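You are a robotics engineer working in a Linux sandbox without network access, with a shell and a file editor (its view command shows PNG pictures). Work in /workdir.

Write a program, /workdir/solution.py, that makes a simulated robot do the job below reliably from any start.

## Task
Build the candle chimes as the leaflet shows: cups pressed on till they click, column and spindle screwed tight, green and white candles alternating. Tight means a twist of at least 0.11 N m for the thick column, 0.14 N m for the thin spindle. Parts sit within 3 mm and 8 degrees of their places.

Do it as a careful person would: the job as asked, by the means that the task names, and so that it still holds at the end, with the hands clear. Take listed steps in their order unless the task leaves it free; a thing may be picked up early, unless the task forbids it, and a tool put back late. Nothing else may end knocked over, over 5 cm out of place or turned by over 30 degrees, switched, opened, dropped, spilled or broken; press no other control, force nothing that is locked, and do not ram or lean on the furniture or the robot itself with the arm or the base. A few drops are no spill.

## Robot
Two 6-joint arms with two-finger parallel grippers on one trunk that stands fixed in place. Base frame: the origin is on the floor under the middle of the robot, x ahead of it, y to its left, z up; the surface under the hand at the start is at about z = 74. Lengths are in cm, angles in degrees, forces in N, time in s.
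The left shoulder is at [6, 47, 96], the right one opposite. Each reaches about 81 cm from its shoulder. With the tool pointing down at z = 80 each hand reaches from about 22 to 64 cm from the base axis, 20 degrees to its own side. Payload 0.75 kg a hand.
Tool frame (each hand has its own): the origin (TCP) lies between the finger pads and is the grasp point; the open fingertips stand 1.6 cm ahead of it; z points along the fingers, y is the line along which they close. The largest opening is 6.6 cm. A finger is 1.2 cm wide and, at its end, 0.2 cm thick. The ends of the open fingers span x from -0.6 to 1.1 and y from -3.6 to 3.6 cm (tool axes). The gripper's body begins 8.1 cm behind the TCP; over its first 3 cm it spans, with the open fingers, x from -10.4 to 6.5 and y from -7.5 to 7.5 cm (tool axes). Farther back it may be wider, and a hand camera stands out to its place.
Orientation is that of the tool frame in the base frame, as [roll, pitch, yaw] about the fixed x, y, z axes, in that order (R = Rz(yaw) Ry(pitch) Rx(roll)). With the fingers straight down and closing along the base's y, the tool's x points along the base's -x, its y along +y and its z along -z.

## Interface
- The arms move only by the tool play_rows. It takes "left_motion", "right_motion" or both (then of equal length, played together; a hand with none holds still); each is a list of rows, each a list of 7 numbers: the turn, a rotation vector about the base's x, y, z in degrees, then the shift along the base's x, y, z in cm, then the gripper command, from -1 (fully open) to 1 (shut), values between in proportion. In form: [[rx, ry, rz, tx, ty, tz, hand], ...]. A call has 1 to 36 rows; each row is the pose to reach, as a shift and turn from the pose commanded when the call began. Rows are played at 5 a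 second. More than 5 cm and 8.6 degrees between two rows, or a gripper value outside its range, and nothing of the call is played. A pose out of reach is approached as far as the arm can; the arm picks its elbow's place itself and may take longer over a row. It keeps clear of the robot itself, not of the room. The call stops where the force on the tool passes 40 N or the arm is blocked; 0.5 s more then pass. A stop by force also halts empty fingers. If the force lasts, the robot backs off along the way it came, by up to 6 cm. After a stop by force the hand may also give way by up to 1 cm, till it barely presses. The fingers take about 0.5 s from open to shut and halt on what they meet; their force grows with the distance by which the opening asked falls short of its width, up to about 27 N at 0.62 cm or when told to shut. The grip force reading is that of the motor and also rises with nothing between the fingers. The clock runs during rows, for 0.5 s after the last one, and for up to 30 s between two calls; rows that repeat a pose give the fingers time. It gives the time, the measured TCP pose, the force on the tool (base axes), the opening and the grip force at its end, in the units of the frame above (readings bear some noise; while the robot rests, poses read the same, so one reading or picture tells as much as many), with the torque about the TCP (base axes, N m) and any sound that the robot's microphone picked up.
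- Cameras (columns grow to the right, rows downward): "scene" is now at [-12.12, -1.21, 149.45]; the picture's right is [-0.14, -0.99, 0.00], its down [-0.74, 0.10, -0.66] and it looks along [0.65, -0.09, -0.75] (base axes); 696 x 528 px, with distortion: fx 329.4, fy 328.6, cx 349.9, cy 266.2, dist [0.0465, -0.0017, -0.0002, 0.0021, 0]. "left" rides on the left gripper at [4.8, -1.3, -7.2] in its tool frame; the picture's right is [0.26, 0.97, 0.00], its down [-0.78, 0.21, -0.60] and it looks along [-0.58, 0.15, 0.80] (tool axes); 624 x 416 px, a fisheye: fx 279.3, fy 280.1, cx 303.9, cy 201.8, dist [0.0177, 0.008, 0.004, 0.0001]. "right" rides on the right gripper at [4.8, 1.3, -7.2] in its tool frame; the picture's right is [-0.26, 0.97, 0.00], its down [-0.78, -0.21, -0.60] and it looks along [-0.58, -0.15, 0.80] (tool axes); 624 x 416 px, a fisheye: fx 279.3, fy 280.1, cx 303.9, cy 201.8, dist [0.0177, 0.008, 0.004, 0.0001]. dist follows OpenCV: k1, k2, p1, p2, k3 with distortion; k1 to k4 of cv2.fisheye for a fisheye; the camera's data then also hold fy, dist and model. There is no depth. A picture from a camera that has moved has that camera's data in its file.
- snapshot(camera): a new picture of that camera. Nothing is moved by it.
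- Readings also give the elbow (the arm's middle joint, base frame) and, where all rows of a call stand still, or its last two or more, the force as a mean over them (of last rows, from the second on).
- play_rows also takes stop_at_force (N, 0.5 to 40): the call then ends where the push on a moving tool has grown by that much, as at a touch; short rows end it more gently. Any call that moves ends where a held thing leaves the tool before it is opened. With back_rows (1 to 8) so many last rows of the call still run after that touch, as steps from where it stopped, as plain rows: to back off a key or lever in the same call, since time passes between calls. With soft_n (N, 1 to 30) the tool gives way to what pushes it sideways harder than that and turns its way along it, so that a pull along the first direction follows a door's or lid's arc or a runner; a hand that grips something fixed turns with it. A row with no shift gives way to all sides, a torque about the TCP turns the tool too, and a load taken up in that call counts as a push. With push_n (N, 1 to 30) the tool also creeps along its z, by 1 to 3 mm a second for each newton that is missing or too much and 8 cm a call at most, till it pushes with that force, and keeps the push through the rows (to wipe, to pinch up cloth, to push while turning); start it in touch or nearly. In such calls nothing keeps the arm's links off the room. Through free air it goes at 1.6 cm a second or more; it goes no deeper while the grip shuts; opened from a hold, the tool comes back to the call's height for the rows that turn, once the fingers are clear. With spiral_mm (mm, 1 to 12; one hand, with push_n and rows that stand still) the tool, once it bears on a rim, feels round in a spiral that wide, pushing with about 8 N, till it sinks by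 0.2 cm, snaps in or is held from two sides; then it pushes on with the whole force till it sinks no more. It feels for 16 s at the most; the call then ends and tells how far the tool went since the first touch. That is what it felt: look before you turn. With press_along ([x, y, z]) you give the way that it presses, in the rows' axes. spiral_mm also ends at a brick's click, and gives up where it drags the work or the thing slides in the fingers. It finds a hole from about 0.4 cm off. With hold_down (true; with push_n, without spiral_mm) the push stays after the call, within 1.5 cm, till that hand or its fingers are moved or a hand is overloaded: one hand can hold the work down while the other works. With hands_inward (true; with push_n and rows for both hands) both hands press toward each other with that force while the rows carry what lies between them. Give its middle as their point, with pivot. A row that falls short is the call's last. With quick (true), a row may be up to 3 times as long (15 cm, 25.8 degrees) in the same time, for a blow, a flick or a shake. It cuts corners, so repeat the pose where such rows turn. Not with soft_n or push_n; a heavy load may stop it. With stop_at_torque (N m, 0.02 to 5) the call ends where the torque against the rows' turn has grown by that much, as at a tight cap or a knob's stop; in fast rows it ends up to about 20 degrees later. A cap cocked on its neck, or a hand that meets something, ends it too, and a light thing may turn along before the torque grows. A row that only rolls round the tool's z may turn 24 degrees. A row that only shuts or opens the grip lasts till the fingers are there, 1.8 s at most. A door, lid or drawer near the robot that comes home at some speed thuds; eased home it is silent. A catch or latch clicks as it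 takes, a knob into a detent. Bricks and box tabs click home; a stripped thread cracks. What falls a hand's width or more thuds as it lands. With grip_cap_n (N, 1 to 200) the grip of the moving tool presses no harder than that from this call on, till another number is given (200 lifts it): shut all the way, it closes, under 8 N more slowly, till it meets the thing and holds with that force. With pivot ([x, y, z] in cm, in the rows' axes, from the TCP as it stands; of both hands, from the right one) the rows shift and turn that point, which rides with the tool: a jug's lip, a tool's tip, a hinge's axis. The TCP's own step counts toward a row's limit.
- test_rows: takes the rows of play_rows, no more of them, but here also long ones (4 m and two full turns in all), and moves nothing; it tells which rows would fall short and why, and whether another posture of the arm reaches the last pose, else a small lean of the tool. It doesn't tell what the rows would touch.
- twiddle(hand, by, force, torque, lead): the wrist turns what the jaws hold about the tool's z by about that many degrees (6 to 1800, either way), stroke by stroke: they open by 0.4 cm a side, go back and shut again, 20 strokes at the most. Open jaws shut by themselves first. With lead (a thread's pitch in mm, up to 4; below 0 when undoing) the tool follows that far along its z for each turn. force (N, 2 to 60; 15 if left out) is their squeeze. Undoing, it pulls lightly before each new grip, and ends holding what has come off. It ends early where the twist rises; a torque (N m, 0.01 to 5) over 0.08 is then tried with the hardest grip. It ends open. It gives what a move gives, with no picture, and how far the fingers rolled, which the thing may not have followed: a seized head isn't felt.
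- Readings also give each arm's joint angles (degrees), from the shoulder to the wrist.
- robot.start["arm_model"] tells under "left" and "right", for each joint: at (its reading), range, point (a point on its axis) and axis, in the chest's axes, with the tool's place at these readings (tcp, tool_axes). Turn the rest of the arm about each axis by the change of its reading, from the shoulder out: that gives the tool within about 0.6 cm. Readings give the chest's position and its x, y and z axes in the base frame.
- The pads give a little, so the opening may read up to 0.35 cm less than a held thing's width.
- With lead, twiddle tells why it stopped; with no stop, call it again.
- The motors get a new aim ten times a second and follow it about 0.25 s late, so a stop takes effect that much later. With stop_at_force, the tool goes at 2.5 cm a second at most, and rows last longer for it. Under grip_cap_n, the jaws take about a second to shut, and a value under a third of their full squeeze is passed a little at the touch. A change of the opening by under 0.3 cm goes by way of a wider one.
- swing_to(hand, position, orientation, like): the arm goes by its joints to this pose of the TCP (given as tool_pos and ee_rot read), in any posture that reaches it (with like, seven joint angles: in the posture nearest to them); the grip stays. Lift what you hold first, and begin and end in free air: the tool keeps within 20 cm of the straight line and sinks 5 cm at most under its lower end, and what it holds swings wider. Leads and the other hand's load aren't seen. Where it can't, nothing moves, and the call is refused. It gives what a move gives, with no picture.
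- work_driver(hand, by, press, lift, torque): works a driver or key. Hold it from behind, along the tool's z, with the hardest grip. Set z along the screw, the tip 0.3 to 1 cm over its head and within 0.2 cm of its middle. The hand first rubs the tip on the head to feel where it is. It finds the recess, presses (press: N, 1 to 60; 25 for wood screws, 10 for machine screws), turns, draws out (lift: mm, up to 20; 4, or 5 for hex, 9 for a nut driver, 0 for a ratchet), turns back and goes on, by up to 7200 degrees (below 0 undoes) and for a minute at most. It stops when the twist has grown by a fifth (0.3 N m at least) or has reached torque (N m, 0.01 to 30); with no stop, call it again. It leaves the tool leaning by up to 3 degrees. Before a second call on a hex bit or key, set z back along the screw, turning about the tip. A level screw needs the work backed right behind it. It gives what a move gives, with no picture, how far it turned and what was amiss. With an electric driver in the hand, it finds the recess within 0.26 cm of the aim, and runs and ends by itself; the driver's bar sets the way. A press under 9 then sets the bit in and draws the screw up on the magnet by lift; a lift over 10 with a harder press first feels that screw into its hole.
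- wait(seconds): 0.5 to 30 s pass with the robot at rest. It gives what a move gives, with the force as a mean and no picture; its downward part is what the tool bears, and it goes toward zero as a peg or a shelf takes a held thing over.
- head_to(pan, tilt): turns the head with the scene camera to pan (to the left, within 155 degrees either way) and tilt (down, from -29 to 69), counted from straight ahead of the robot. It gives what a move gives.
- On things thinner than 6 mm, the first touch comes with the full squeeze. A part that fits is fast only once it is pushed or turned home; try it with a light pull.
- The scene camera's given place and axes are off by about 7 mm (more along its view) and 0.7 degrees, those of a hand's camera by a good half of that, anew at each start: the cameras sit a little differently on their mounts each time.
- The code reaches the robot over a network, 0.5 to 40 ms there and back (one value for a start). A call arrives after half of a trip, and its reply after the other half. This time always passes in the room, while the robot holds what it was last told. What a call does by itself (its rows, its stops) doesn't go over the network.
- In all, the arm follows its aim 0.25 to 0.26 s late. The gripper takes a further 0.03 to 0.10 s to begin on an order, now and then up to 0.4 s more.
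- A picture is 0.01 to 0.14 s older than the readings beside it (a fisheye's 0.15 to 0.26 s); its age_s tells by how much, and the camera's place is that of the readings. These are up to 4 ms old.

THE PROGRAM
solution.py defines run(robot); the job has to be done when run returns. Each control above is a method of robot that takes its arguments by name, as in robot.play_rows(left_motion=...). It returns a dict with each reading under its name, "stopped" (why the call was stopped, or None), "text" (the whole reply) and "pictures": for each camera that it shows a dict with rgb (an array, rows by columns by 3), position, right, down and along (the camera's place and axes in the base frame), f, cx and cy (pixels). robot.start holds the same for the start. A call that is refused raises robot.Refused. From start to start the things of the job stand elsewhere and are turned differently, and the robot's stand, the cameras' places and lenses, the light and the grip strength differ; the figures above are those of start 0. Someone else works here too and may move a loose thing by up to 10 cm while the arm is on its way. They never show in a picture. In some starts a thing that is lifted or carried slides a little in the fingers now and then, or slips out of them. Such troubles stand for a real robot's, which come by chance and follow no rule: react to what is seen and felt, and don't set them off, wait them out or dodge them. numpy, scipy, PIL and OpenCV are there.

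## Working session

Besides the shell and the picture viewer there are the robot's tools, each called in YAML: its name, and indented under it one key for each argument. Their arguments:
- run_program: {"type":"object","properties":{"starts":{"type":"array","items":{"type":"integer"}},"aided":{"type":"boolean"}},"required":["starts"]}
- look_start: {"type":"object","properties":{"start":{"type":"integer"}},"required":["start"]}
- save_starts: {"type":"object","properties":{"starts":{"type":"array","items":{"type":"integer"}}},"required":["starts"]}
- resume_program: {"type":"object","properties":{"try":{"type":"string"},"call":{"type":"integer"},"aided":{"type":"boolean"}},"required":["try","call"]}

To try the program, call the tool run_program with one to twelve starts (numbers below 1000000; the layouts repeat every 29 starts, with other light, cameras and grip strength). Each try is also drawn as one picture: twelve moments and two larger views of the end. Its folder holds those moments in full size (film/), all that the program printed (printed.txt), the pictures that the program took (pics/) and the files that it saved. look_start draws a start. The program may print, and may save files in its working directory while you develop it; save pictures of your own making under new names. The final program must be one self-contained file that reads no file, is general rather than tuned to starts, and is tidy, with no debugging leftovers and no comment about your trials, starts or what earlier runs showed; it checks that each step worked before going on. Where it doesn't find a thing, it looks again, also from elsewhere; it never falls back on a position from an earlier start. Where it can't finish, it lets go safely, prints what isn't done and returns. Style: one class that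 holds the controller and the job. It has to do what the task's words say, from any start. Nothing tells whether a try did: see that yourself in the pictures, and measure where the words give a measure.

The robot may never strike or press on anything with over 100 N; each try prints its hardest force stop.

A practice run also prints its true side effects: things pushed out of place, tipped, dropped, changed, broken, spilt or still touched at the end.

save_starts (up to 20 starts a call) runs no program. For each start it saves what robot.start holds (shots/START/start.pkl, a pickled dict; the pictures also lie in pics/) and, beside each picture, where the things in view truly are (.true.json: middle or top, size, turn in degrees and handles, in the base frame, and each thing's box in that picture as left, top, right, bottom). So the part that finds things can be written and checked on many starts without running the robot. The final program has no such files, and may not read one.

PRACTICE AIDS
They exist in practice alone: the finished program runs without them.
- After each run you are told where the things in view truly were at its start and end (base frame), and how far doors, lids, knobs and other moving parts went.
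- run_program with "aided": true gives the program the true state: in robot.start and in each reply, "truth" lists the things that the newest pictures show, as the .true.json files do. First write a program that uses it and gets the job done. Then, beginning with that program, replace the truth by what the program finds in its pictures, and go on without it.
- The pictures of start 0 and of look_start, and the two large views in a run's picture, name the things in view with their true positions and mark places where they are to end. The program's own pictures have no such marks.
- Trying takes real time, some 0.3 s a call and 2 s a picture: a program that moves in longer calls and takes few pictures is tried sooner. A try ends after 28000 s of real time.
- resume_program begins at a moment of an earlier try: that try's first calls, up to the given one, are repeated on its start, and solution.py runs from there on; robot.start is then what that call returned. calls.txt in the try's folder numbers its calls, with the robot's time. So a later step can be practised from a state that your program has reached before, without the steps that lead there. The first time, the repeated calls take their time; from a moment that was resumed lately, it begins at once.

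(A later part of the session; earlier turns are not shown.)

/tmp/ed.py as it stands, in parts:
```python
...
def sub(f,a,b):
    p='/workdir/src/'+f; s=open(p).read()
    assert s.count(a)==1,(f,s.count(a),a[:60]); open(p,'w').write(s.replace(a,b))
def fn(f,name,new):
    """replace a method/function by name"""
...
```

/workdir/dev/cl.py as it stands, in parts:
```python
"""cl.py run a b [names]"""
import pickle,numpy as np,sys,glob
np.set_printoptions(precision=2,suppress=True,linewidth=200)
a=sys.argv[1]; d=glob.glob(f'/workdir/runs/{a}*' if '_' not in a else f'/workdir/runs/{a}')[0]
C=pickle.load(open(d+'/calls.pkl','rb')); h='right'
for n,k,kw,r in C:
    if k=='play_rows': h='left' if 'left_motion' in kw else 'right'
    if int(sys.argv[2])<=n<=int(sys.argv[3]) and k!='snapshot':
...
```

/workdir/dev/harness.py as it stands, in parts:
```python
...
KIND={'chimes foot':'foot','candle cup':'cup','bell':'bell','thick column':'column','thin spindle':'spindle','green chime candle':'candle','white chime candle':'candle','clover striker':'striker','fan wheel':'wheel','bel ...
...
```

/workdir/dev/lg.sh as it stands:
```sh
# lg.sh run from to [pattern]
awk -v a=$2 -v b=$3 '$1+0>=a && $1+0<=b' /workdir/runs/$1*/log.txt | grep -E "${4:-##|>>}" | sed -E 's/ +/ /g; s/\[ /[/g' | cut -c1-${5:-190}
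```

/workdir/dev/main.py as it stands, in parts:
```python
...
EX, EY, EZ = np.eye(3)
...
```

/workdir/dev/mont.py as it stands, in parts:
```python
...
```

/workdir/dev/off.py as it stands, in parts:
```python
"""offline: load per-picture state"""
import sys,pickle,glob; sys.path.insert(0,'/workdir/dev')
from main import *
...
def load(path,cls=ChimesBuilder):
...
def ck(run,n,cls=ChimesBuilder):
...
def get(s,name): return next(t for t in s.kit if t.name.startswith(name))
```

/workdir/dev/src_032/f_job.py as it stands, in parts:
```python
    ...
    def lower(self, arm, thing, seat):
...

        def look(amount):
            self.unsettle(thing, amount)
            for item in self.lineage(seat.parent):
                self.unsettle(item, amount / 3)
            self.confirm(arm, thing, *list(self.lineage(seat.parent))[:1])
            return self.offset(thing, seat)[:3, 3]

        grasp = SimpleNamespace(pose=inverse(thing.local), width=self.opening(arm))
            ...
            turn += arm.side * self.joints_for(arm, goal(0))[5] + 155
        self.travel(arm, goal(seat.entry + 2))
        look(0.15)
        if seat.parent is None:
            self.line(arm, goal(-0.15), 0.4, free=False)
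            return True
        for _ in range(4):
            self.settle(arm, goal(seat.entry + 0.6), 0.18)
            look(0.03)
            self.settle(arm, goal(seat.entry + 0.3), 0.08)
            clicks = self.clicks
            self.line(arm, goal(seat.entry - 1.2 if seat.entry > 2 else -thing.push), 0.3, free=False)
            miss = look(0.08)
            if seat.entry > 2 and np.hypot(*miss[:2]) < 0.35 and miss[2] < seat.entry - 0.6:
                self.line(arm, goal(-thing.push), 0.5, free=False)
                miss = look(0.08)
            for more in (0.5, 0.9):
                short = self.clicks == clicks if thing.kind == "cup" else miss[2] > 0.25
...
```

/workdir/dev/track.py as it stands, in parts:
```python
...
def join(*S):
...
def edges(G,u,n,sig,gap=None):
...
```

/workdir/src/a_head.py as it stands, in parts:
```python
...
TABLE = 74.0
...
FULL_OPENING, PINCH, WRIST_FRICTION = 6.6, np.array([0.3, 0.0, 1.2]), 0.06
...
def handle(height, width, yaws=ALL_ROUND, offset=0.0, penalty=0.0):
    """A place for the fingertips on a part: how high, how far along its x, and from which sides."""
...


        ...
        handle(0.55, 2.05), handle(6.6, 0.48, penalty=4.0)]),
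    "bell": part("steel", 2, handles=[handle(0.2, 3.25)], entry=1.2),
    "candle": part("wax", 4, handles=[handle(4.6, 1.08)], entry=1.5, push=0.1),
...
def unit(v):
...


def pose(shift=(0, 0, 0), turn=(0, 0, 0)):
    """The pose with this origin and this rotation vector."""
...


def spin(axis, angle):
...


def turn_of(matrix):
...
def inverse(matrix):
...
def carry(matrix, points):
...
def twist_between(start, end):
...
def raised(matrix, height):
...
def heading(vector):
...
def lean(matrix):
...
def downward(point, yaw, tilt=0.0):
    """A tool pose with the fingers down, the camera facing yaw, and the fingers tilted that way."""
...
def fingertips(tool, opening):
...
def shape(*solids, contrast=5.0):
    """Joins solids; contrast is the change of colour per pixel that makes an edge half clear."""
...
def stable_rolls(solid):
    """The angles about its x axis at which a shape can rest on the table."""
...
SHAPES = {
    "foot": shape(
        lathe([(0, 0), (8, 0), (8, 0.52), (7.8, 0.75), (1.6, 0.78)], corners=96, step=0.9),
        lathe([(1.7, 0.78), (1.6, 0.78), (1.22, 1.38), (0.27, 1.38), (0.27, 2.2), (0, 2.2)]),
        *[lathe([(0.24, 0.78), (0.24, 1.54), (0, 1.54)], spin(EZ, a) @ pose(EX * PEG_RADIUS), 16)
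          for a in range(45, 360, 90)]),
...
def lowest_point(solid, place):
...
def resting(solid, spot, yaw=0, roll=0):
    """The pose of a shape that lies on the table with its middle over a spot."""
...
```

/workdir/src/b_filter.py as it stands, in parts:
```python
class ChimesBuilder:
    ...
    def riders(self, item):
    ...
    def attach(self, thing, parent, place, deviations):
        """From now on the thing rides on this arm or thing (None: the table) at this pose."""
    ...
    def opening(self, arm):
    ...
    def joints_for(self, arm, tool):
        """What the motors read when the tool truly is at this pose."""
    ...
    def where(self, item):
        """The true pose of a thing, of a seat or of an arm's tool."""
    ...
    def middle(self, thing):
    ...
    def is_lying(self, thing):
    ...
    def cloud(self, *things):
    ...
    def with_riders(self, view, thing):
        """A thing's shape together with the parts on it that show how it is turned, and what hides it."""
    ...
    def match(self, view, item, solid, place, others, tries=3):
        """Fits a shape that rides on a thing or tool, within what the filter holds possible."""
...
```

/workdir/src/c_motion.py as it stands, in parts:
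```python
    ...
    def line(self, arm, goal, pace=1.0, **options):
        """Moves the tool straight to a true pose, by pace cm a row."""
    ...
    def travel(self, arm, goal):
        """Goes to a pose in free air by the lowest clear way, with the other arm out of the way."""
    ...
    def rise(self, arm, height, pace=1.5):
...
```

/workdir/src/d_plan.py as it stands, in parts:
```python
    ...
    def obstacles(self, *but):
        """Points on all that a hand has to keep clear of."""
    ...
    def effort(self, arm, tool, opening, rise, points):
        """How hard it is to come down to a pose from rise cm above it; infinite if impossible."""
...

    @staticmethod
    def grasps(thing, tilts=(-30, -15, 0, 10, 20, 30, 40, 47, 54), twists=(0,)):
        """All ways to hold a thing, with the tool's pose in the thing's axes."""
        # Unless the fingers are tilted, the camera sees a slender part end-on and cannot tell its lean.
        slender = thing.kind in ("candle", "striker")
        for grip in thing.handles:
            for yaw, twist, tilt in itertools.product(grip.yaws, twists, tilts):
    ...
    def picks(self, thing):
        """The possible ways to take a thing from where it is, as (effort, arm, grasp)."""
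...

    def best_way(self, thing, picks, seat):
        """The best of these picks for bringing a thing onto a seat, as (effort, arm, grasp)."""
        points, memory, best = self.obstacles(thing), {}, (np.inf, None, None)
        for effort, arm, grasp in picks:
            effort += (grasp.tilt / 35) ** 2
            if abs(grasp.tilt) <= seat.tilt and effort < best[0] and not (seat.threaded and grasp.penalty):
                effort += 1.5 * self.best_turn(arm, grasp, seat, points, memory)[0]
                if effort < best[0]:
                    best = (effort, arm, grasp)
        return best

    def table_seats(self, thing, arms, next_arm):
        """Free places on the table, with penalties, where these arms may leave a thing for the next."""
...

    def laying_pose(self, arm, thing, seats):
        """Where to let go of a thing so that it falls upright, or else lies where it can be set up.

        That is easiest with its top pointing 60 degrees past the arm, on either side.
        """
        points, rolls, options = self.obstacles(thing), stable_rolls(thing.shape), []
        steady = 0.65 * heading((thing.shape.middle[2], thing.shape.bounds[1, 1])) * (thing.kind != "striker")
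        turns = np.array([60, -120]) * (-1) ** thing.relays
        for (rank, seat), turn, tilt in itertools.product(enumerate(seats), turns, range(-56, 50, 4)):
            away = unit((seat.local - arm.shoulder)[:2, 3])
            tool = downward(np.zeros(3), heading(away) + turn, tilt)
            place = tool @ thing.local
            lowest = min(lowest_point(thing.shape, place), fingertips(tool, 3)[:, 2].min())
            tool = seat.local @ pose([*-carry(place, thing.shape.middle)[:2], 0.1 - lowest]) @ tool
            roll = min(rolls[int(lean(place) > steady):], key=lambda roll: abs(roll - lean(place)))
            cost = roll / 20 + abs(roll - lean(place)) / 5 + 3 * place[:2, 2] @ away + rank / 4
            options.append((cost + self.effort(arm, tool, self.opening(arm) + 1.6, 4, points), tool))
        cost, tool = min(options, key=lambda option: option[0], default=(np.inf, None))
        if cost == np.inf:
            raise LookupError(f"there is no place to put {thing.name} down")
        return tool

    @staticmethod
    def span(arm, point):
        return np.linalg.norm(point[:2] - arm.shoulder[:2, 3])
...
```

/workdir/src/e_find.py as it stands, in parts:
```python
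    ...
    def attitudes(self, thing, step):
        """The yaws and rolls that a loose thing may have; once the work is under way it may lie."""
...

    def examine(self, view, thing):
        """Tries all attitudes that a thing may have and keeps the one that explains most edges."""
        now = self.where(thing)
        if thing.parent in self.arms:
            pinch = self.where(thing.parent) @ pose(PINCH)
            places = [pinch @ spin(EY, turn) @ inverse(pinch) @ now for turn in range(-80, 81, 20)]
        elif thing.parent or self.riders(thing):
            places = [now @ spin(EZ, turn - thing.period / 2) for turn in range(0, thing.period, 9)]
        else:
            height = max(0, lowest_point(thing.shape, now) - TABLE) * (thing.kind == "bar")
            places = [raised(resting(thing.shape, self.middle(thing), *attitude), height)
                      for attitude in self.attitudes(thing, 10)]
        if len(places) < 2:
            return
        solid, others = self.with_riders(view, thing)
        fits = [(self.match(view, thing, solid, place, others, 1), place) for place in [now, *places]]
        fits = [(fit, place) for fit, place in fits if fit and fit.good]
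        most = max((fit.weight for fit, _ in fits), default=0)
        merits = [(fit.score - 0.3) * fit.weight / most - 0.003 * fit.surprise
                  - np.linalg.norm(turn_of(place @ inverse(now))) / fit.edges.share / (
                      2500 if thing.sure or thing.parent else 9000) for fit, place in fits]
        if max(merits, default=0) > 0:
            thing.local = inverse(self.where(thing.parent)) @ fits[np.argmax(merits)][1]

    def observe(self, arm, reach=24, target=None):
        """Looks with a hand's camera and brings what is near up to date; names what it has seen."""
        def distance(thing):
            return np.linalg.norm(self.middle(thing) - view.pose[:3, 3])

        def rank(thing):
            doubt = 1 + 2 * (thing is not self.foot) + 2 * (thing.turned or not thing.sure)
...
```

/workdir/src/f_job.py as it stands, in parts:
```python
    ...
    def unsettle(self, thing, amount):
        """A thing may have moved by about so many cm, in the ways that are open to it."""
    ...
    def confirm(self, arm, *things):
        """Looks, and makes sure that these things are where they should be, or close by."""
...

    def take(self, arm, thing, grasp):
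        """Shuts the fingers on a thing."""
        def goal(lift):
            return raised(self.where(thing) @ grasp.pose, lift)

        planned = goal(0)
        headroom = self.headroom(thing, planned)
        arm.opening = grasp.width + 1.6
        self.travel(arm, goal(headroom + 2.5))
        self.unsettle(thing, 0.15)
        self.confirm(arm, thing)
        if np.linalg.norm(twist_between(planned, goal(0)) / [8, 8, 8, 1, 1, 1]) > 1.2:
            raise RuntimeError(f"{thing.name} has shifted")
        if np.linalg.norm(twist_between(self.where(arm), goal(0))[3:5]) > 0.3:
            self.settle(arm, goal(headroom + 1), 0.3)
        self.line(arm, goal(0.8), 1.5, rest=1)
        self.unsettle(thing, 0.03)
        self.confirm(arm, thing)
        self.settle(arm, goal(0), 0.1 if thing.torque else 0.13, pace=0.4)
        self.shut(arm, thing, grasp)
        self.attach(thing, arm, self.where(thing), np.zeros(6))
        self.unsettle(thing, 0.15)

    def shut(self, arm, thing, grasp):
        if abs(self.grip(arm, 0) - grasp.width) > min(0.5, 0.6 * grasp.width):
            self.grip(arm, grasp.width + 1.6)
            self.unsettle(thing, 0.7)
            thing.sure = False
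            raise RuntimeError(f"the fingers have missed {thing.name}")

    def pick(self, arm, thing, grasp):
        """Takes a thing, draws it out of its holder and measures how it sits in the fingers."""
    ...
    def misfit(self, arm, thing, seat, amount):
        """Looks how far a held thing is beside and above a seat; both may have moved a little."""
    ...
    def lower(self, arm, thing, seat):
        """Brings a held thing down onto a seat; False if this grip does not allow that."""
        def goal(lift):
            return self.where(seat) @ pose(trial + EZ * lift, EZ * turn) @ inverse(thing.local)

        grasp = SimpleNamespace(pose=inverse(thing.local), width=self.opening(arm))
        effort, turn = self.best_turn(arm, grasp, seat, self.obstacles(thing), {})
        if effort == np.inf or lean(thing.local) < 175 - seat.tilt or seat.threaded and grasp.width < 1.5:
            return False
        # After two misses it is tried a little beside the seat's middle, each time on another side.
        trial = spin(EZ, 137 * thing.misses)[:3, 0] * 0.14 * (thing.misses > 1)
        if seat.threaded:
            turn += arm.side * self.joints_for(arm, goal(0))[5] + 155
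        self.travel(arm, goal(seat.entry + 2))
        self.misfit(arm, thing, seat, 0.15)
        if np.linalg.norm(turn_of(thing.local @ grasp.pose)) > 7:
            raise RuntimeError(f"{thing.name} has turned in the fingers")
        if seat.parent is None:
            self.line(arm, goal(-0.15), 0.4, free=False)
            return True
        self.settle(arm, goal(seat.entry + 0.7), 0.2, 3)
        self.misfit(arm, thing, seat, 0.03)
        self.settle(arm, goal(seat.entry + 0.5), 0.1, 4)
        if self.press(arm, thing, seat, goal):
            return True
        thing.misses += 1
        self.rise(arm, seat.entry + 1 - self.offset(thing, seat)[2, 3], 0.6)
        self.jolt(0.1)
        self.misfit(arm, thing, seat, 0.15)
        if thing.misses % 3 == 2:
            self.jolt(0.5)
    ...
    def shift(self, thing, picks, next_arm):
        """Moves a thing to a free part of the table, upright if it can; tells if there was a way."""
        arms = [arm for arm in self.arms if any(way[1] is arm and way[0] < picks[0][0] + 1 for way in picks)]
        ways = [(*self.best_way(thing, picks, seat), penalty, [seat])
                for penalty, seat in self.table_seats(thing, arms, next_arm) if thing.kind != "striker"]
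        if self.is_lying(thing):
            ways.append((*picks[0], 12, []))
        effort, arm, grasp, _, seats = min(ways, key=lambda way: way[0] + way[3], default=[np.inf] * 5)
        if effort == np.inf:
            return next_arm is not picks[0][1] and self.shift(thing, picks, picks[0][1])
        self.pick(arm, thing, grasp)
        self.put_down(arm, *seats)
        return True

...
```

```bash
cd /workdir; export OMP_NUM_THREADS=1; sh dev/lg.sh 040_start53 382 582 '##|>>' 150 | grep -v "lowered False\|lower bell 1 on \[" | head -64; python3 dev/cl.py 040_start53 389 396 | cut -c1-150; echo; sh dev/lg.sh 040_start43 330 345 '##|>>' 150;  python3 dev/cl.py 040_start43 335 339 | cut -c1-150
```

```text
382 ## left [0.01 0. 0.04] bell 2 est [35.2 10.12 83.55] yaw -101.3 lean 0.1 | true [34.7, 10.2, 83.6] 37.0 0 t=631
382 ## take right bell 1 tilt 10 w 3.25 [47.2 31.29 108.41 2.39 31. -16.5 ] t=631
391 ## taken 3.21 [0.06 0.2 0.05 0.3 0.03 0.06] t=650
393 ## picked 3.21 [-0.03 -0.4 0.05 0.06 0. -0.05] t=652
393 ## lower bell 1 on bar 1 t=652
394 >> ['stopped in row 8 (right hand): the held thing left the tool; the commanded pose is now the measured one']
394 ## lose bell 1 est [35.99 -14.68 92.22] yaw 1.5 lean 0.4 | true [38.7, -15.7, 75.1] -14.0 136 t=655
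394 ## SAY Trying again: bell 1 has left the fingers.
399 ## sight 1s bell[38. -16.]180 t=660
401 ## take right bell 1 tilt 92 w 3.25 [26.08 41.67 100.95 55.75 54.42 47.74] t=663
407 ## taken 3.19 [0.15 0.06 0.21 -0.06 -0.04 0. ] t=676
409 ## picked 3.19 [0.16 -0.39 0.21 -0.11 0.01 0.1 ] t=678
413 ## lose bell 1 est [37.22 -13.89 75.28] yaw 20.4 lean 135.8 | true [36.8, -13.7, 75.1] -20.0 135 t=686
416 ## sight 1s bell[37. -15.]180 t=692
418 ## take right bell 1 tilt 104 w 3.25 [52.78 59.07 55.66 -11.26 95.02 -7.94] t=695
420 ## SAY Trying again: bell 1 has shifted.
422 ## take right bell 1 tilt -104 w 3.25 [59.93 56.56 62.53 -25.2 87.78 150.56] t=707
430 ## taken 3.16 [-0.14 -0.44 0. -0.16 0.01 -0.08] t=718
432 ## picked 3.16 [3.27 22.86 0.02 -0.52 -0. 0.53] t=720
437 ## lose bell 1 est [33.27 -12.06 76.15] yaw -73.9 lean 33.2 | true [32.8, -11.4, 75.1] 39.0 135 t=732
440 ## sight 1s bell[33. -12.]180 t=739
442 ## lose bell 1 est [33.17 -12.14 75.89] yaw 0.2 lean 176.9 | true [32.8, -11.4, 75.1] 39.0 135 t=742
444 ## sight 1s bell[34. -12.]136 t=746
446 ## take right bell 1 tilt -100 w 3.25 [67.89 33.5 112.68 -69.32 34.22 112.39] t=748
452 ## taken 3.28 [0.18 -0.11 -0.19 0.09 -0.07 0.01] t=762
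454 ## picked 3.28 [-1.14 0.16 -0.19 0.02 0. -0.03] t=764
460 ## lose bell 1 est [33.41 -11.97 75.29] yaw 23.1 lean 135.8 | true [33.0, -12.1, 75.1] 133.0 136 t=778
464 ## sight 1s bell[34. -12.]136 t=785
466 ## take right bell 1 tilt 100 w 3.25 [53.65 60.15 54.56 -2.21 98.38 -3.45] t=789
472 >> ['right hand out of reach, approached as far as the arm can: row 3 (row 3: joint 2 at its end (1 is at the shoulder); short by 0.5 cm and 2.0 d
473 >> ['right hand out of reach, approached as far as the arm can: row 1 (row 1: joint 2 at its end (1 is at the shoulder); short by 0.9 cm and 2.0 d
474 >> ['right hand out of reach, approached as far as the arm can: row 1 (row 1: joint 2 at its end (1 is at the shoulder); short by 0.8 cm and 2.0 d
475 >> ['right hand out of reach, approached as far as the arm can: row 1 (row 1: joint 2 at its end (1 is at the shoulder); short by 0.8 cm and 2.0 d
476 >> ['right hand out of reach, approached as far as the arm can: row 1 (row 1: joint 2 at its end (1 is at the shoulder); short by 0.7 cm and 1.0 d
477 ## taken 3.3 [-0.12 0.48 -0.23 -0.44 -0.09 -0.86] t=805
479 ## picked 3.3 [-3.87 36.5 -0.85 -1.09 0.5 -1.09] t=807
484 ## lose bell 1 est [33.47 -11.96 75.57] yaw -94.3 lean 136.7 | true [32.7, -10.9, 75.1] -109.0 136 t=822
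487 ## sight 1s bell[33. -12.]180 t=828
489 ## take right bell 1 tilt 112 w 3.25 [53.53 57.47 58.92 1.09 92.19 -19.2 ] t=831
491 ## SAY Trying again: bell 1 has shifted.
493 ## take right bell 1 tilt 108 w 3.25 [55.18 56.9 59.46 -3.41 91.31 1.27] t=842
500 ## taken 3.19 [0.14 0.2 0.16 0.04 -0.03 0.09] t=852
502 ## picked 3.19 [0.18 -0.43 0.16 0.02 -0.01 0.14] t=854
506 ## lose bell 1 est [33.36 -11.81 75.3 ] yaw 36.6 lean 135.7 | true [33.0, -11.8, 75.1] 134.0 136 t=866
509 ## sight 1s bell[34. -12.]136 t=872
511 ## take right bell 1 tilt 104 w 3.25 [51.51 58.08 57.48 2.22 95.58 9.33] t=875
513 ## lose bell 1 est [33.43 -11.72 75.71] yaw 131.6 lean 135.4 | true [33.0, -11.8, 75.1] 134.0 136 t=883
513 ## SAY Trying again: bell 1 is not where it was.
517 ## sight 1s bell[34. -12.]136 t=890
519 ## take right bell 1 tilt 104 w 3.25 [49.47 58.54 57.59 6.66 95.14 10.1 ] t=893
521 ## lose bell 1 est [33.47 -11.6 75.43] yaw 130.5 lean 136.1 | true [33.0, -11.8, 75.1] 134.0 136 t=901
521 ## SAY Trying again: bell 1 is not where it was.
525 ## sight 1s bell[34. -12.]136 t=908
527 ## take right bell 1 tilt 100 w 3.25 [53.98 60.57 53.66 -2.4 98.89 -1.75] t=912
529 ## lose bell 1 est [33.37 -11.53 75.42] yaw 149.1 lean 133.0 | true [33.0, -11.8, 75.1] 134.0 136 t=920
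529 ## SAY Trying again: bell 1 is not where it was.
533 ## sight 1s bell[33. -13.]180 t=928
535 ## take right bell 1 tilt -92 w 3.25 [30.45 45.6 100.91 62.29 65.37 -140.55] t=931
538 ## SAY Trying again: bell 1 has shifted.
540 ## take right bell 1 tilt -84 w 3.25 [31.84 43.02 106.04 69.93 57.9 -138.66] t=942
547 ## taken 3.18 [-0. -0.16 0.35 -0.01 0.05 0.05] t=952
549 ## picked 3.18 [-0.45 1.28 0.35 0.01 0. 0.05] t=953
555 ## lose bell 1 est [37.19 -11.85 75.26] yaw -95.3 lean 130.6 | true [36.6, -11.9, 75.1] 9.0 135 t=970
559 ## sight 1s bell[37. -13.]180 t=978
389 play 647.5 3 [-0.33  0.44  0.41  1.48 -0.47] [ 35.24 -14.79  75.92] [5.2, 7.4, -4.7] 0.06 4.8 
390 play 648.6 3 [-0.04 -0.27  0.05 -0.03 -0.47] [ 35.11 -14.79  75.94] [3.2, 2.4, -6.0] 0.04 4.8 
391 play 650.1 2 [ 0.1   0.15 -0.09 -0.61  1.  ] [ 35.23 -14.65  76.04] [-3.3, -2.7, -0.5] -0.07 3.21 
392 play 651.8 6 [-0.09  0.42  0.22  3.43  1.  ] [ 35.39 -14.63  78.37] [0.3, 0.5, -7.6] -0.04 3.21 
394 play 654.6 20 [17.7  -3.33 16.12  7.4   1.  ] [ 35.71 -14.29  92.89] [8.4, 8.4, 0.4] 0.01 0.0 
395 play 655.7 2 [0.   0.   0.   0.   0.52] [ 35.75 -14.37  92.85] [4.3, 5.3, -2.6] 0.03 1.6 
396 play 657.3 5 [-0.62  0.13 -0.27  3.86  0.52] [ 35.74 -14.74  96.1 ] [0.4, 1.3, -6.6] -0.01 1.6 

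337 ## taken 3.26 [-0.44 -0.08 0.07 -0.03 -0.04 -0.21] t=576
338 ## lose bell 1 est [30.59 -7.78 77.98] yaw 0.4 lean 0.3 | true [30.5, -7.6, 75.3] -117.0 0 t=578
338 ## SAY Trying again: bell 1 has left the fingers.
344 ## sight 1s bell[31. -8.]136 t=594
336 play 575.5 5 [ 0.12 -0.18  0.45 -1.35 -0.47] [30.89 -6.77 75.59] [-0.8, 1.2, 3.5] 0.06 4.9 
337 play 576.4 2 [ 0.22  0.15 -0.54  1.36  1.  ] [30.94 -6.78 75.6 ] [-7.2, 13.8, -1.2] 0.0 3.26 
338 play 578.1 6 [ 0.06  0.27 -0.31  4.04  1.  ] [31.03 -7.   78.24] [5.0, -9.8, -5.8] -0.01 0.0 
339 play 579.1 2 [ 0.25 -0.17  0.16 -1.38  0.52] [31.02 -7.03 78.23] [6.3, -13.3, -0.6] -0.01 1.6 
```

```bash
cd /workdir; export OMP_NUM_THREADS=1; cat > dev/slides.py <<'E'
from off import *
from harness import KIND
def tool(r,h):
    a=r[h+'_ee_rot']; return pose(r[h+'_tool_pos'],EZ*a[2])@spin(EY,a[1])@spin(EX,a[0])
for run in sorted(sum([glob.glob('/workdir/runs/'+p+'_*') for p in sys.argv[1:]],[])):
    C=[c for c in pickle.load(open(run+'/calls.pkl','rb')) if c[1]=='play_rows']; out=[]
    for a,b in zip(C,C[1:]):
        h=[k for k in b[2] if 'motion' in k][0][:-7]
        if h+'_motion' not in a[2] or a[2][h+'_motion'][-1][6]<1 or b[2][h+'_motion'][-1][6]<1 or a[3][h+'_opening']<.2: continue
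        def held(r):
            T=tool(r,h); L=[(np.linalg.norm(carry(inverse(T),np.array(t['centre']))-[0,0,1.5]),t['name'],carry(inverse(T),np.array(t['centre']))) for t in r.get('truth') or [] if t['name'] in KIND]
            return min(L,key=lambda x:x[0],default=(99,0,0))
        p,q=held(a[3]),held(b[3]); up=b[3][h+'_tool_pos'][2]-a[3][h+'_tool_pos'][2]; far=len(b[2][h+'_motion'])>12
        if b[3][h+'_opening']<.15: out.append(f'{b[0]}:OUT {KIND.get(p[1])}')
        elif p[0]<4 and p[1]==q[1] and (up>1 or far) and np.linalg.norm(q[2]-p[2])>(.55 if far else .25): out.append(f'{b[0]}:{KIND[p[1]]}{(q[2]-p[2]).round(1)}'+'F'*far)
    print(run[-11:],*out)
E
python3 dev/slides.py 032 037 040 | sed 's/  */ /g; s/\[ /[/g'
```

```text
032_start29 38:cup[0.8 -0.2 0. ]F 64:cup[-0.2 0.7 0. ]F 88:cup[0.2 -0.7 -0.1]F 173:column[0.2 -1.5 -0.1] 174:column[0.9 1.2 0.1]F 230:bar[1. 0.9 -0.1]F 386:bell[-1.1 1.7 0.1]F
032_start30
032_start32 192:column[-0.9 -0.4 -0. ]F
032_start38 551:wheel[-0.1 -0.5 0.5]F 552:wheel[0.4 0.2 0.5]F 590:striker[0.4 -0.5 0.6]F
032_start45 150:column[-1.1 -0.1 -0.1]F 219:bar[-0.3 0.9 0. ]F
032_start48 50:foot[0.9 0.7 0.1]F
032_start49
032_start54 155:cup[-0.2 0.5 0. ]F 176:column[0.1 -1. 0. ] 177:column[0.5 0.9 0.1]F
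037_start30 535:candle[-0.1 0.6 0.2]F 593:candle[1.5 -1.5 0. ]F 594:candle[-1.4 0. -0.6]F 612:candle[0.7 -0.2 0.1]F 613:candle[-0.3 0.9 0.2]F 657:candle[-0.4 -0.8 -0.5]F 766:candle[-0.3 -0.9 -0.5]F 837:candle[-0.3 -0.9 -0.5]F 905:candle[0.4 -1.7 0. ]F 906:candle[-0.7 0.9 -0.4]F
037_start32 113:cup[0.6 -0.3 -0.1]F 179:column[-1. -0.2 -0. ]F 490:candle[0.3 -0.4 0.3]F 514:candle[-0.2 0.7 -0. ]F 536:candle[0.3 -0.4 -0.3]F 611:striker[-0.2 -0.6 -0.3]F
037_start33 78:cup[0.7 0.5 -0. ]F 135:cup[-0.6 0.5 0. ]F 137:cup[-0.2 -0.6 -0.3]F 140:cup[-0.1 0.8 0.4]F
037_start34 485:candle[-0.5 0.4 -0.1]F
037_start35 56:cup[-0.4 1.4 -0.8]F 112:cup[0.8 1.2 -0.6]F 114:cup[-0.5 0.3 -0.7]F 137:cup[0.8 -0.5 0.4]F 177:column[-0.7 -1.2 -0.1]F 244:bar[1.3 0.3 0.1]F 423:bell[-0.5 -0.2 0. ]F 449:candle[-0.3 0.9 0.1]F 471:candle[0.3 -1.3 -0.7]F 496:candle[0.2 0.8 0.2]F 497:candle[-0.8 0.5 0.3]F 519:candle[-0.5 -0.9 -0.1]F 544:wheel[0.6 -0.1 -0. ]F 566:striker[0.6 1. -0.5]F 593:striker[1. 0.4 0.5]F
037_start48 49:foot[0.8 0.6 0.1]F 238:bar[-0.5 1.5 0.2]F 377:bell[0.5 1.2 0.1]F 398:OUT bell 416:bell[1. -0.6 -0.9]F 550:OUT wheel 565:wheel[-1. 0.8 -0.4]F 586:striker[-0.5 0.6 0.2]F 611:striker[-1.7 0.7 -0.5]F
037_start49 449:candle[0.3 0.5 0.1]F 474:candle[0.4 -0.7 -0.3]F 564:striker[0.5 0.4 0.3]F 570:striker[0.3 -0.1 -2.6]F
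037_start54 52:bar[0.2 0.8 -0.1]F 124:cup[-0.5 0.4 0.2]F 170:cup[-0.2 0.5 0.1]F 209:column[0.1 -1. 0.1]F 210:column[0.5 0.8 -0. ]F 263:bar[0.3 -0.5 0.1]F 437:bell[0.3 -0.4 0.3]F 461:candle[1. -0.4 0.1]F 503:candle[-0.9 -0.5 0.1]F 504:candle[0. 0.6 -0.1]F 548:wheel[0.1 -0.7 0.2]F
040_start42 69:foot[0.1 0.6 -0.1]F 144:cup[-0.5 0.4 -0.1]F 378:bell[0.1 0.9 0. ]F 379:bell[0.4 -0.4 0.4]F 460:candle[0.1 0.4 0.5]F 618:wheel[0.1 -0.1 0.2] 641:wheel[0.3 -0.3 0.5]F 675:wheel[-0.1 0.6 -0.3]F 684:wheel[0.2 -0.1 0.2] 689:wheel[-0.3 0.8 -0.7]F
040_start43 159:column[0.8 0.3 -0. ]F 338:OUT bell 401:candle[0.8 -0.9 0. ]F 423:candle[-0.4 0.8 0.5]F 446:candle[1. -0.5 0. ]F 468:candle[-0. 0.8 0.6]F
040_start44 230:bar[0.4 -0.4 0.2]F 494:wheel[-0. -0.6 0. ]F 515:striker[-0.1 -0.5 0.5]F 548:striker[-0.1 -0.2 0.2]
040_start46 107:cup[0.8 0.3 0.2]F 402:candle[-0.8 0.1 0.2]F 403:candle[0.2 0.5 0.2]F 426:candle[0. -0.8 0. ]F 449:candle[-0.5 0.4 0.2]F 475:candle[0.7 -0.3 -0.3]F
040_start50 182:column[-0.4 0.1 -0.1]
040_start51 148:column[-0. -1.4 0.1] 149:column[0.5 1.3 -0.1]F 594:bell[-0.6 -0. -0.1]F 649:candle[-0.7 0.6 -0.1]F 676:candle[0.6 -1.4 0.3]F 701:candle[-1.6 -0.5 0.2]F 702:candle[0.3 1.2 -0.3]F
040_start52
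040_start53 181:column[0.4 0.6 -0.1]F 249:bar[0.4 0.1 -0.4]F 370:bell[-0.5 0.2 0.1]F 394:OUT bell 433:bell[0.5 0.4 -1. ]F 455:bell[0.3 1.9 -0. ]F 456:bell[-0.5 -1. -0.8]F 481:bell[-0.1 0.5 -0.2]F 503:bell[-0.4 0.4 -0.7]F 550:bell[-0.6 1.3 0.1]F 551:bell[0.7 -0.9 1. ]F 552:bell[-0.1 -0.9 0.4]F 570:bell[0.4 -1.5 -0.6]F 571:bell[-0.4 0.8 -0.8]F
040_start55 556:striker[0.3 0.1 0.3] 585:striker[0.4 0.3 0.3]F
040_start56 75:foot[-0.5 0.7 0.1]F 111:cup[1.7 -0.8 -0.1]F 136:cup[0.2 -0.5 -0.1]F
040_start57 74:cup[0.5 0.4 0.1]F 113:cup[0.8 0.4 0.3]F 149:column[-0.3 0.6 -0.1]F 150:column[-0.5 -0.8 0.2]F 371:candle[1.6 0.1 -0.1]F 372:candle[-0.1 -0.8 0.1]F 397:candle[0.3 1.3 -0.2]F 398:candle[-1.4 -0.6 0.3]F 419:candle[0.7 1.5 -0.2]F 420:candle[0.6 -1.3 0.5]F 441:candle[0.5 1.3 0. ]F 442:candle[-1.4 0.1 0.3]F 471:wheel[-0. -0.6 0.2]F 518:striker[0.5 -0.7 0. ]F 519:striker[0.5 0.4 0.8]F
```

```bash
cd /workdir; export OMP_NUM_THREADS=1; cat > dev/slides.py <<'E'
import re,sys,glob,numpy as np
for run in sorted(sum([glob.glob('/workdir/runs/'+p+'_*') for p in sys.argv[1:]],[])):
    name=None; out=[]; held=0
    for l in open(run+'/log.txt'):
        if m:=re.search(r'## take \w+ (\w+ \d)',l): name=m[1]; held=0
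        if '## taken' in l: held=2
        if ' misfit' in l and held: held-=1
        if 'left the fingers' in l: out.append(l.split()[0]+':OUT '+name); held=0
        if held and ' fit ' in l and name in l and 'foot' not in name:
            t=np.array(re.search(r'\[(.*?)\]',l)[1].split(),float)
            if abs(t[5])>.22 or np.linalg.norm(t[:3])>4 or 'BAD' in l: out.append(f"{l.split()[0]}:{name[:-2]} r{np.linalg.norm(t[:3]):.0f} z{t[5]:.1f}"+'B'*('BAD' in l))
    if out: print(run[-11:],'; '.join(out[:9]))
E
python3 dev/slides.py 032 037 040; sh dev/lg.sh 037_start48 392 399 '##|>>|settle|fit.*bell' 170;  sh dev/lg.sh 037_start48 545 551 '##|>>|settle' 170; sh dev/lg.sh 040_start53 384 393 'settle|fit.*bell 1' 170;  sh dev/lg.sh 040_start43 329 338 '##|settle|fit.*bell 1' 170
```

```text
032_start32 55:bar r1 z0.3; 91:cup r0 z0.1B; 91:cup r6 z-0.8B; 151:cup r0 z0.2
032_start38 179:column r0 z-0.3; 505:candle r0 z0.0B; 505:candle r16 z0.3; 507:candle r0 z-0.0B; 507:candle r9 z-0.3; 509:candle r3 z0.4; 511:candle r1 z-0.1B; 511:candle r7 z0.1; 562:wheel r2 z-0.0B
032_start49 42:bell r0 z0.1B; 42:bell r1 z0.1B
037_start30 153:cup r2 z0.2; 636:candle r1 z0.2
037_start34 509:candle r1 z0.2
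037_start35 111:cup r10 z0.3; 113:cup r7 z0.1; 520:candle r0 z0.5
037_start48 398:OUT bell 2; 550:OUT wheel 1; 564:wheel r5 z-0.0
037_start49 238:bar r4 z-0.2
040_start43 74:cup r0 z-0.2; 338:OUT bell 1; 515:striker r5 z0.5
040_start51 218:bar r1 z0.1B; 218:bar r16 z0.4B; 227:bar r7 z-0.1; 441:spindle r4 z-0.1; 727:wheel r6 z0.0
040_start53 394:OUT bell 1; 418:bell r2 z0.3; 432:bell r24 z-0.3; 442:bell r3 z0.6; 446:bell r6 z-0.1; 479:bell r2 z0.0B; 479:bell r16 z-0.1; 511:bell r1 z0.7; 561:bell r16 z0.0
040_start56 113:cup r1 z-0.2
392 settle 2 [0.06 0.33 -0.12 -0.18 0.06 -0.02]
394 fit ok sc 0.58 sur 1.2 vis 1.00 d 11 [0. -0.14 0.01 0.05 0.03 -0.03] bell 2 est [37.04 -31.4 75.34] yaw 0.0 lean 0.0 | true [36.4, -31.7, 75.3] 128.0 0
396 settle 2 [0.12 0.34 -0.16 -0.06 0.02 -0.01]
397 ## taken 3.25 [-0.34 0.44 0.17 0.11 0.14 0.06] t=679
398 >> ['stopped in row 6 (right hand): the held thing left the tool; the commanded pose is now the measured one']
398 ## lose bell 2 est [37.03 -31.57 77.9 ] yaw 0.3 lean 0.3 | true [36.2, -31.8, 75.3] 135.0 0 t=681
398 ## SAY Trying again: bell 2 has left the fingers.
548 settle 5 [0.04 -0.28 -0.02 0.2 -0.09 0.11]
549 ## taken 1.61 [-0.26 -0.23 0.06 -0.28 0.15 -0.01] t=917
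550 ## lose wheel 1 est [60.26 -46.04 78.83] yaw 94.6 lean 0.4 | true [59.2, -46.6, 75.7] 101.0 0 t=919
550 ## SAY Trying again: wheel 1 has left the fingers.
385 fit ok sc 0.57 sur 0.2 vis 1.00 d 15 [-0.02 0.02 -0.01 -0.04 0.05 -0.02] bell 1 est [35.7 -15.52 75.34] yaw 0.0 lean 0.0 | true [35.3, -15.6, 75.3] 164.0 0
387 fit ok sc 0.48 sur 0.1 vis 1.00 d 11 [-0.03 0.04 -0. 0.01 -0.01 -0.01] bell 1 est [35.72 -15.52 75.34] yaw 0.0 lean 0.0 | true [35.3, -15.6, 75.3] 164.0 0
390 settle 3 [-0.1 0.01 0.05 -0.05 -0.09 -0.01]
393 fit ok sc 0.49 sur 5.2 vis 0.89 d 11 [0.59 -0.24 0.02 0.14 0.18 0.16] bell 1 est [35.96 -15.28 77.8 ] yaw 0.3 lean 0.7 | true [35.5, -15.3, 77.8] 165.0 0
329 ## left [-0.01 0. 0.01] spindle 1 est [32.43 3.67 86.44] yaw 12.2 lean 0.2 t=553
329 ## take left bell 1 tilt 10 w 3.25 [64.69 58.59 52.8 1.66 61.14 -12.95] t=553
333 fit ok sc 0.54 sur 0.1 vis 1.00 d 15 [0. 0.01 0. -0.01 -0.03 -0.01] bell 1 est [30.49 -7.57 75.34] yaw 0.0 lean 0.0 | true [30.4, -7.4, 75.3] -126.0 0
335 fit ok sc 0.55 sur 0.2 vis 1.00 d 11 [-0.01 0.01 0. 0.01 -0.01 0. ] bell 1 est [30.51 -7.56 75.34] yaw 0.0 lean 0.0 | true [30.4, -7.4, 75.3] -126.0 0
336 settle 1 [-0.05 -0.07 -0.05 0. -0.01 0.22]
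337 ## taken 3.26 [-0.44 -0.08 0.07 -0.03 -0.04 -0.21] t=576
338 ## lose bell 1 est [30.59 -7.78 77.98] yaw 0.4 lean 0.3 | true [30.5, -7.6, 75.3] -117.0 0 t=578
338 ## SAY Trying again: bell 1 has left the fingers.
```

```bash
cd /workdir; export OMP_NUM_THREADS=1; cat > /tmp/e.py <<'E'
import sys; sys.path.insert(0,'/workdir/dev')
from ed import *
sub('a_head.py','handle(0.2, 3.25)','handle(0.03, 3.25)')
fn('f_job.py','take','''
    def take(self, arm, thing, grasp):
        """Shuts the fingers on a thing."""
        def goal(lift):
            return raised(self.where(thing) @ grasp.pose, lift)

        def look(amount):
            self.unsettle(thing, amount)
            thing.turned = thing.turned or self.is_lying(thing)
            self.confirm(arm, thing)
            if np.linalg.norm(twist_between(planned, goal(0)) / [8, 8, 8, 1, 1, 1]) > 1.4:
                raise RuntimeError(f"{thing.name} has shifted")

        planned = goal(0)
        headroom = self.headroom(thing, planned)
        arm.opening = grasp.width + 1.6
        self.travel(arm, goal(headroom + 2.5))
        look(0.15)
        if np.linalg.norm(twist_between(self.where(arm), goal(0))[3:5]) > 0.3:
            self.settle(arm, goal(headroom + 1), 0.3)
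        self.line(arm, goal(0.8), 1.5, rest=1)
        look(0.03)
        low = fingertips(planned, grasp.width)[:, 2].min() < TABLE + 0.4
        arm.opening = grasp.width + (1.1 if low else 1.6)
        self.settle(arm, goal(0), 0.1 if thing.torque else 0.13, pace=0.4, upright=0.9 if low else 0.5)
        if low and self.reading[arm.name + "_force"][2] > 11:
            self.rise(arm, 0.1)
        self.shut(arm, thing, grasp)
        self.attach(thing, arm, self.where(thing), np.zeros(6))
        self.unsettle(thing, 0.15)
''')
fn('c_motion.py','settle','''
    def settle(self, arm, goal, within, tries=5, pace=1.0, upright=0.5):
        """Repeats a move until the tool rests close to the goal; upright weighs a miss in height."""
        for _ in range(tries):
            miss = twist_between(self.where(arm), goal)
            if np.linalg.norm(miss * [0.05, 0.05, 0.05, 1, 1, upright]) < within:
                break
            if not self.line(arm, goal, pace, rest=1):
                raise RuntimeError(f"the {arm.name} arm was stopped near its goal")
''')
sub('d_plan.py','''            if abs(grasp.tilt) <= seat.tilt and effort < best[0] and not (seat.threaded and grasp.penalty):
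''','''            if abs(grasp.tilt) <= seat.tilt and effort < best[0] and self.is_firm(thing, grasp, seat):
''')
sub('d_plan.py','''    def best_way(self''','''    @staticmethod
    def is_firm(thing, grasp, seat):
        """A grip on a thin pin will do for moving a part over the table, but not for mounting it."""
        return not seat.parent or grasp.width > 0.7 * thing.handles[0].width

    def best_way(self''')
sub('f_job.py','''        if effort == np.inf or lean(thing.local) < 175 - seat.tilt or seat.threaded and grasp.width < 1.5:
''','''        if effort == np.inf or lean(thing.local) < 175 - seat.tilt or not self.is_firm(thing, grasp, seat):
''')
sub('f_job.py','''        self.travel(arm, goal(seat.entry + 2))
        self.misfit(arm, thing, seat, 0.15)
        if np.linalg.norm(turn_of(thing.local @ grasp.pose)) > 7:
            raise RuntimeError(f"{thing.name} has turned in the fingers")
''','''        planned = goal(0)
        self.travel(arm, goal(seat.entry + 2))
        look(0.15)
''')
sub('f_job.py','''        self.misfit(arm, thing, seat, 0.03)
''','''        look(0.03)
''')
sub('f_job.py','''        grasp = SimpleNamespace(pose=inverse(thing.local), width=self.opening(arm))
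''','''        def look(amount):
            self.misfit(arm, thing, seat, amount)
            if np.linalg.norm(twist_between(planned, goal(0)) / [7, 7, 20, 3, 3, 3]) > 1:
                raise RuntimeError(f"{thing.name} or its seat has shifted")

        grasp = SimpleNamespace(pose=inverse(thing.local), width=self.opening(arm))
''')
fn('e_find.py','examine','''
    def examine(self, view, thing):
        """Tries all attitudes that a thing may have and keeps the one that explains most edges."""
        def merit(fit, place):
            extent = (fit.weight / max(other.weight for other, _ in fits)) ** (1 if thing.parent else 0.5)
            turn = np.linalg.norm(turn_of(place @ inverse(now))) / fit.edges.share
            return ((fit.score - 0.3) * extent - 0.003 * fit.surprise - 0.03 * (lean(place) > 30)
                    - turn / (2500 if thing.sure or thing.parent else 9000))

        now = self.where(thing)
        if thing.parent in self.arms:
            pinch = self.where(thing.parent) @ pose(PINCH)
            axes = [EY, thing.local[:3, 2]] if thing.kind == "bar" else [EY]
            places = [pinch @ spin(axis, turn) @ inverse(pinch) @ now
                      for axis in axes for turn in range(-80, 81, 16)]
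        elif thing.parent or self.riders(thing):
            places = [now @ spin(EZ, turn - thing.period / 2) for turn in range(0, thing.period, 9)]
        else:
            height = max(0, lowest_point(thing.shape, now) - TABLE) * (thing.kind == "bar")
            places = [raised(resting(thing.shape, self.middle(thing), *attitude), height)
                      for attitude in self.attitudes(thing, 10)]
        if len(places) < 2:
            return
        solid, others = self.with_riders(view, thing)
        fits = [(self.match(view, thing, solid, place, others, 1), place) for place in [now, *places]]
        fits = [(fit, place) for fit, place in fits if fit and fit.good]
        best = max(fits, key=lambda pair: merit(*pair), default=None)
        if best and merit(*best) > 0:
            thing.local = inverse(self.where(thing.parent)) @ best[1]
''')
fn('d_plan.py','laying_pose','''
    def laying_pose(self, arm, thing, seats):
        """Where to let go of a thing so that it falls upright, or else lies where it can be set up.

        That is easiest with its top pointing 60 degrees past the arm, on either side.
        """
        points, rolls, options = self.obstacles(thing), stable_rolls(thing.shape), []
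        steady = 0.8 * heading((thing.shape.cloud[:, 2].mean(), thing.shape.bounds[1, 1]))
        for (rank, seat), turn, tilt in itertools.product(enumerate(seats), range(0, 360, 30), range(-56, 57, 4)):
            away = unit((seat.local - arm.shoulder)[:2, 3])
            tool = downward(np.zeros(3), heading(away) + turn * (-1) ** thing.relays, tilt)
            place = tool @ thing.local
            falls = lean(place) > steady or thing.kind == "striker"
            roll = min(rolls[1:], key=lambda roll: abs(roll - lean(place))) if falls else 0
            if not falls or turn % 180 == 60:
                lowest = min(lowest_point(thing.shape, place), fingertips(tool, 3)[:, 2].min())
                tool = seat.local @ pose([*-carry(place, thing.shape.middle)[:2], 0.1 - lowest]) @ tool
                cost = abs(roll - lean(place)) / 5 + falls * (6 + roll / 20 + 3 * place[:2, 2] @ away) + rank / 4
                options.append((cost + self.effort(arm, tool, self.opening(arm) + 1.6, 4, points), tool))
        cost, tool = min(options, key=lambda option: option[0], default=(np.inf, None))
        if cost == np.inf:
            raise LookupError(f"there is no place to put {thing.name} down")
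        return tool
''')
sub('f_job.py','''            ways.append((*picks[0], 12, []))
''','''            ways.append((*min(picks, key=lambda way: way[0] + abs(way[2].tilt) / 6), 12, []))
''')
E
python3 /tmp/e.py; sh dev/build.sh; cat > dev/t17.py <<'E'
from off import *
import time
for k in('bell','cup','candle','column','spindle','wheel','bar','striker'):
    S=SHAPES[k]; print(k,round(0.8*heading((S.cloud[:,2].mean(),S.bounds[1,1]))),stable_rolls(S),end='; ')
print()
s=ck('040_start53',401); t=get(s,'bell 1'); m=s.middle(t)
for y in range(0,360,30):
    t.parent=None; t.local=resting(t.shape,m,y,136); P=s.picks(t)
    if not P: print(y,'none'); continue
    e,arm,g=min(P,key=lambda w:w[0]+abs(w[2].tilt)/6); t.parent=arm; t.local=inverse(g.pose); s.reading[arm.name+'_opening']=3.2
    t0=time.time(); T=s.laying_pose(arm,t,[x for _,x in s.table_seats(t,[arm],arm)]); print(y,arm.name,g.tilt,'%.1f'%e,'lean %.0f'%lean(T@t.local),s.joints_for(arm,T).round(),'%.1fs'%(time.time()-t0))
E
python3 dev/t17.py
```

```text
bell 50 [0, 136, 180]; cup 35 [0, 66, 104, 180]; candle 9 [0, 90, 180]; column 17 [0, 90, 180]; spindle 19 [0, 94]; wheel 65 [0, 180]; bar 53 [0, 118, 180]; striker 5 [0, 86, 180]; 
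0 right -80 6.8 lean 32 [ 44.  58.  67.  -2. 103.   2.] 1.7s
30 right 92 4.7 lean 36 [ 64.  54.  79. -36.  94. 153.] 1.7s
60 right 96 5.6 lean 40 [ 64.  54.  79. -36.  94. 153.] 1.5s
90 right -100 5.7 lean 136 [  26.   28.  126.   64.   39. -135.] 1.3s
120 right 104 5.9 lean 48 [ 64.  54.  79. -36.  94. 153.] 1.0s
150 right 96 6.3 lean 40 [ 64.  54.  79. -36.  94. 153.] 1.2s
180 right -92 5.1 lean 44 [ 44.  57.  67.  -2. 103.   2.] 1.1s
210 right -84 4.5 lean 36 [ 44.  58.  67.  -2. 103.   2.] 1.2s
240 right -80 4.9 lean 32 [ 44.  58.  67.  -2. 103.   2.] 1.4s
270 right -84 5.3 lean 36 [ 44.  58.  67.  -2. 103.   2.] 1.4s
300 right -92 6.2 lean 44 [ 44.  57.  67.  -2. 103.   2.] 1.5s
330 right 92 7.0 lean 36 [ 64.  54.  79. -36.  94. 153.] 1.6s
```

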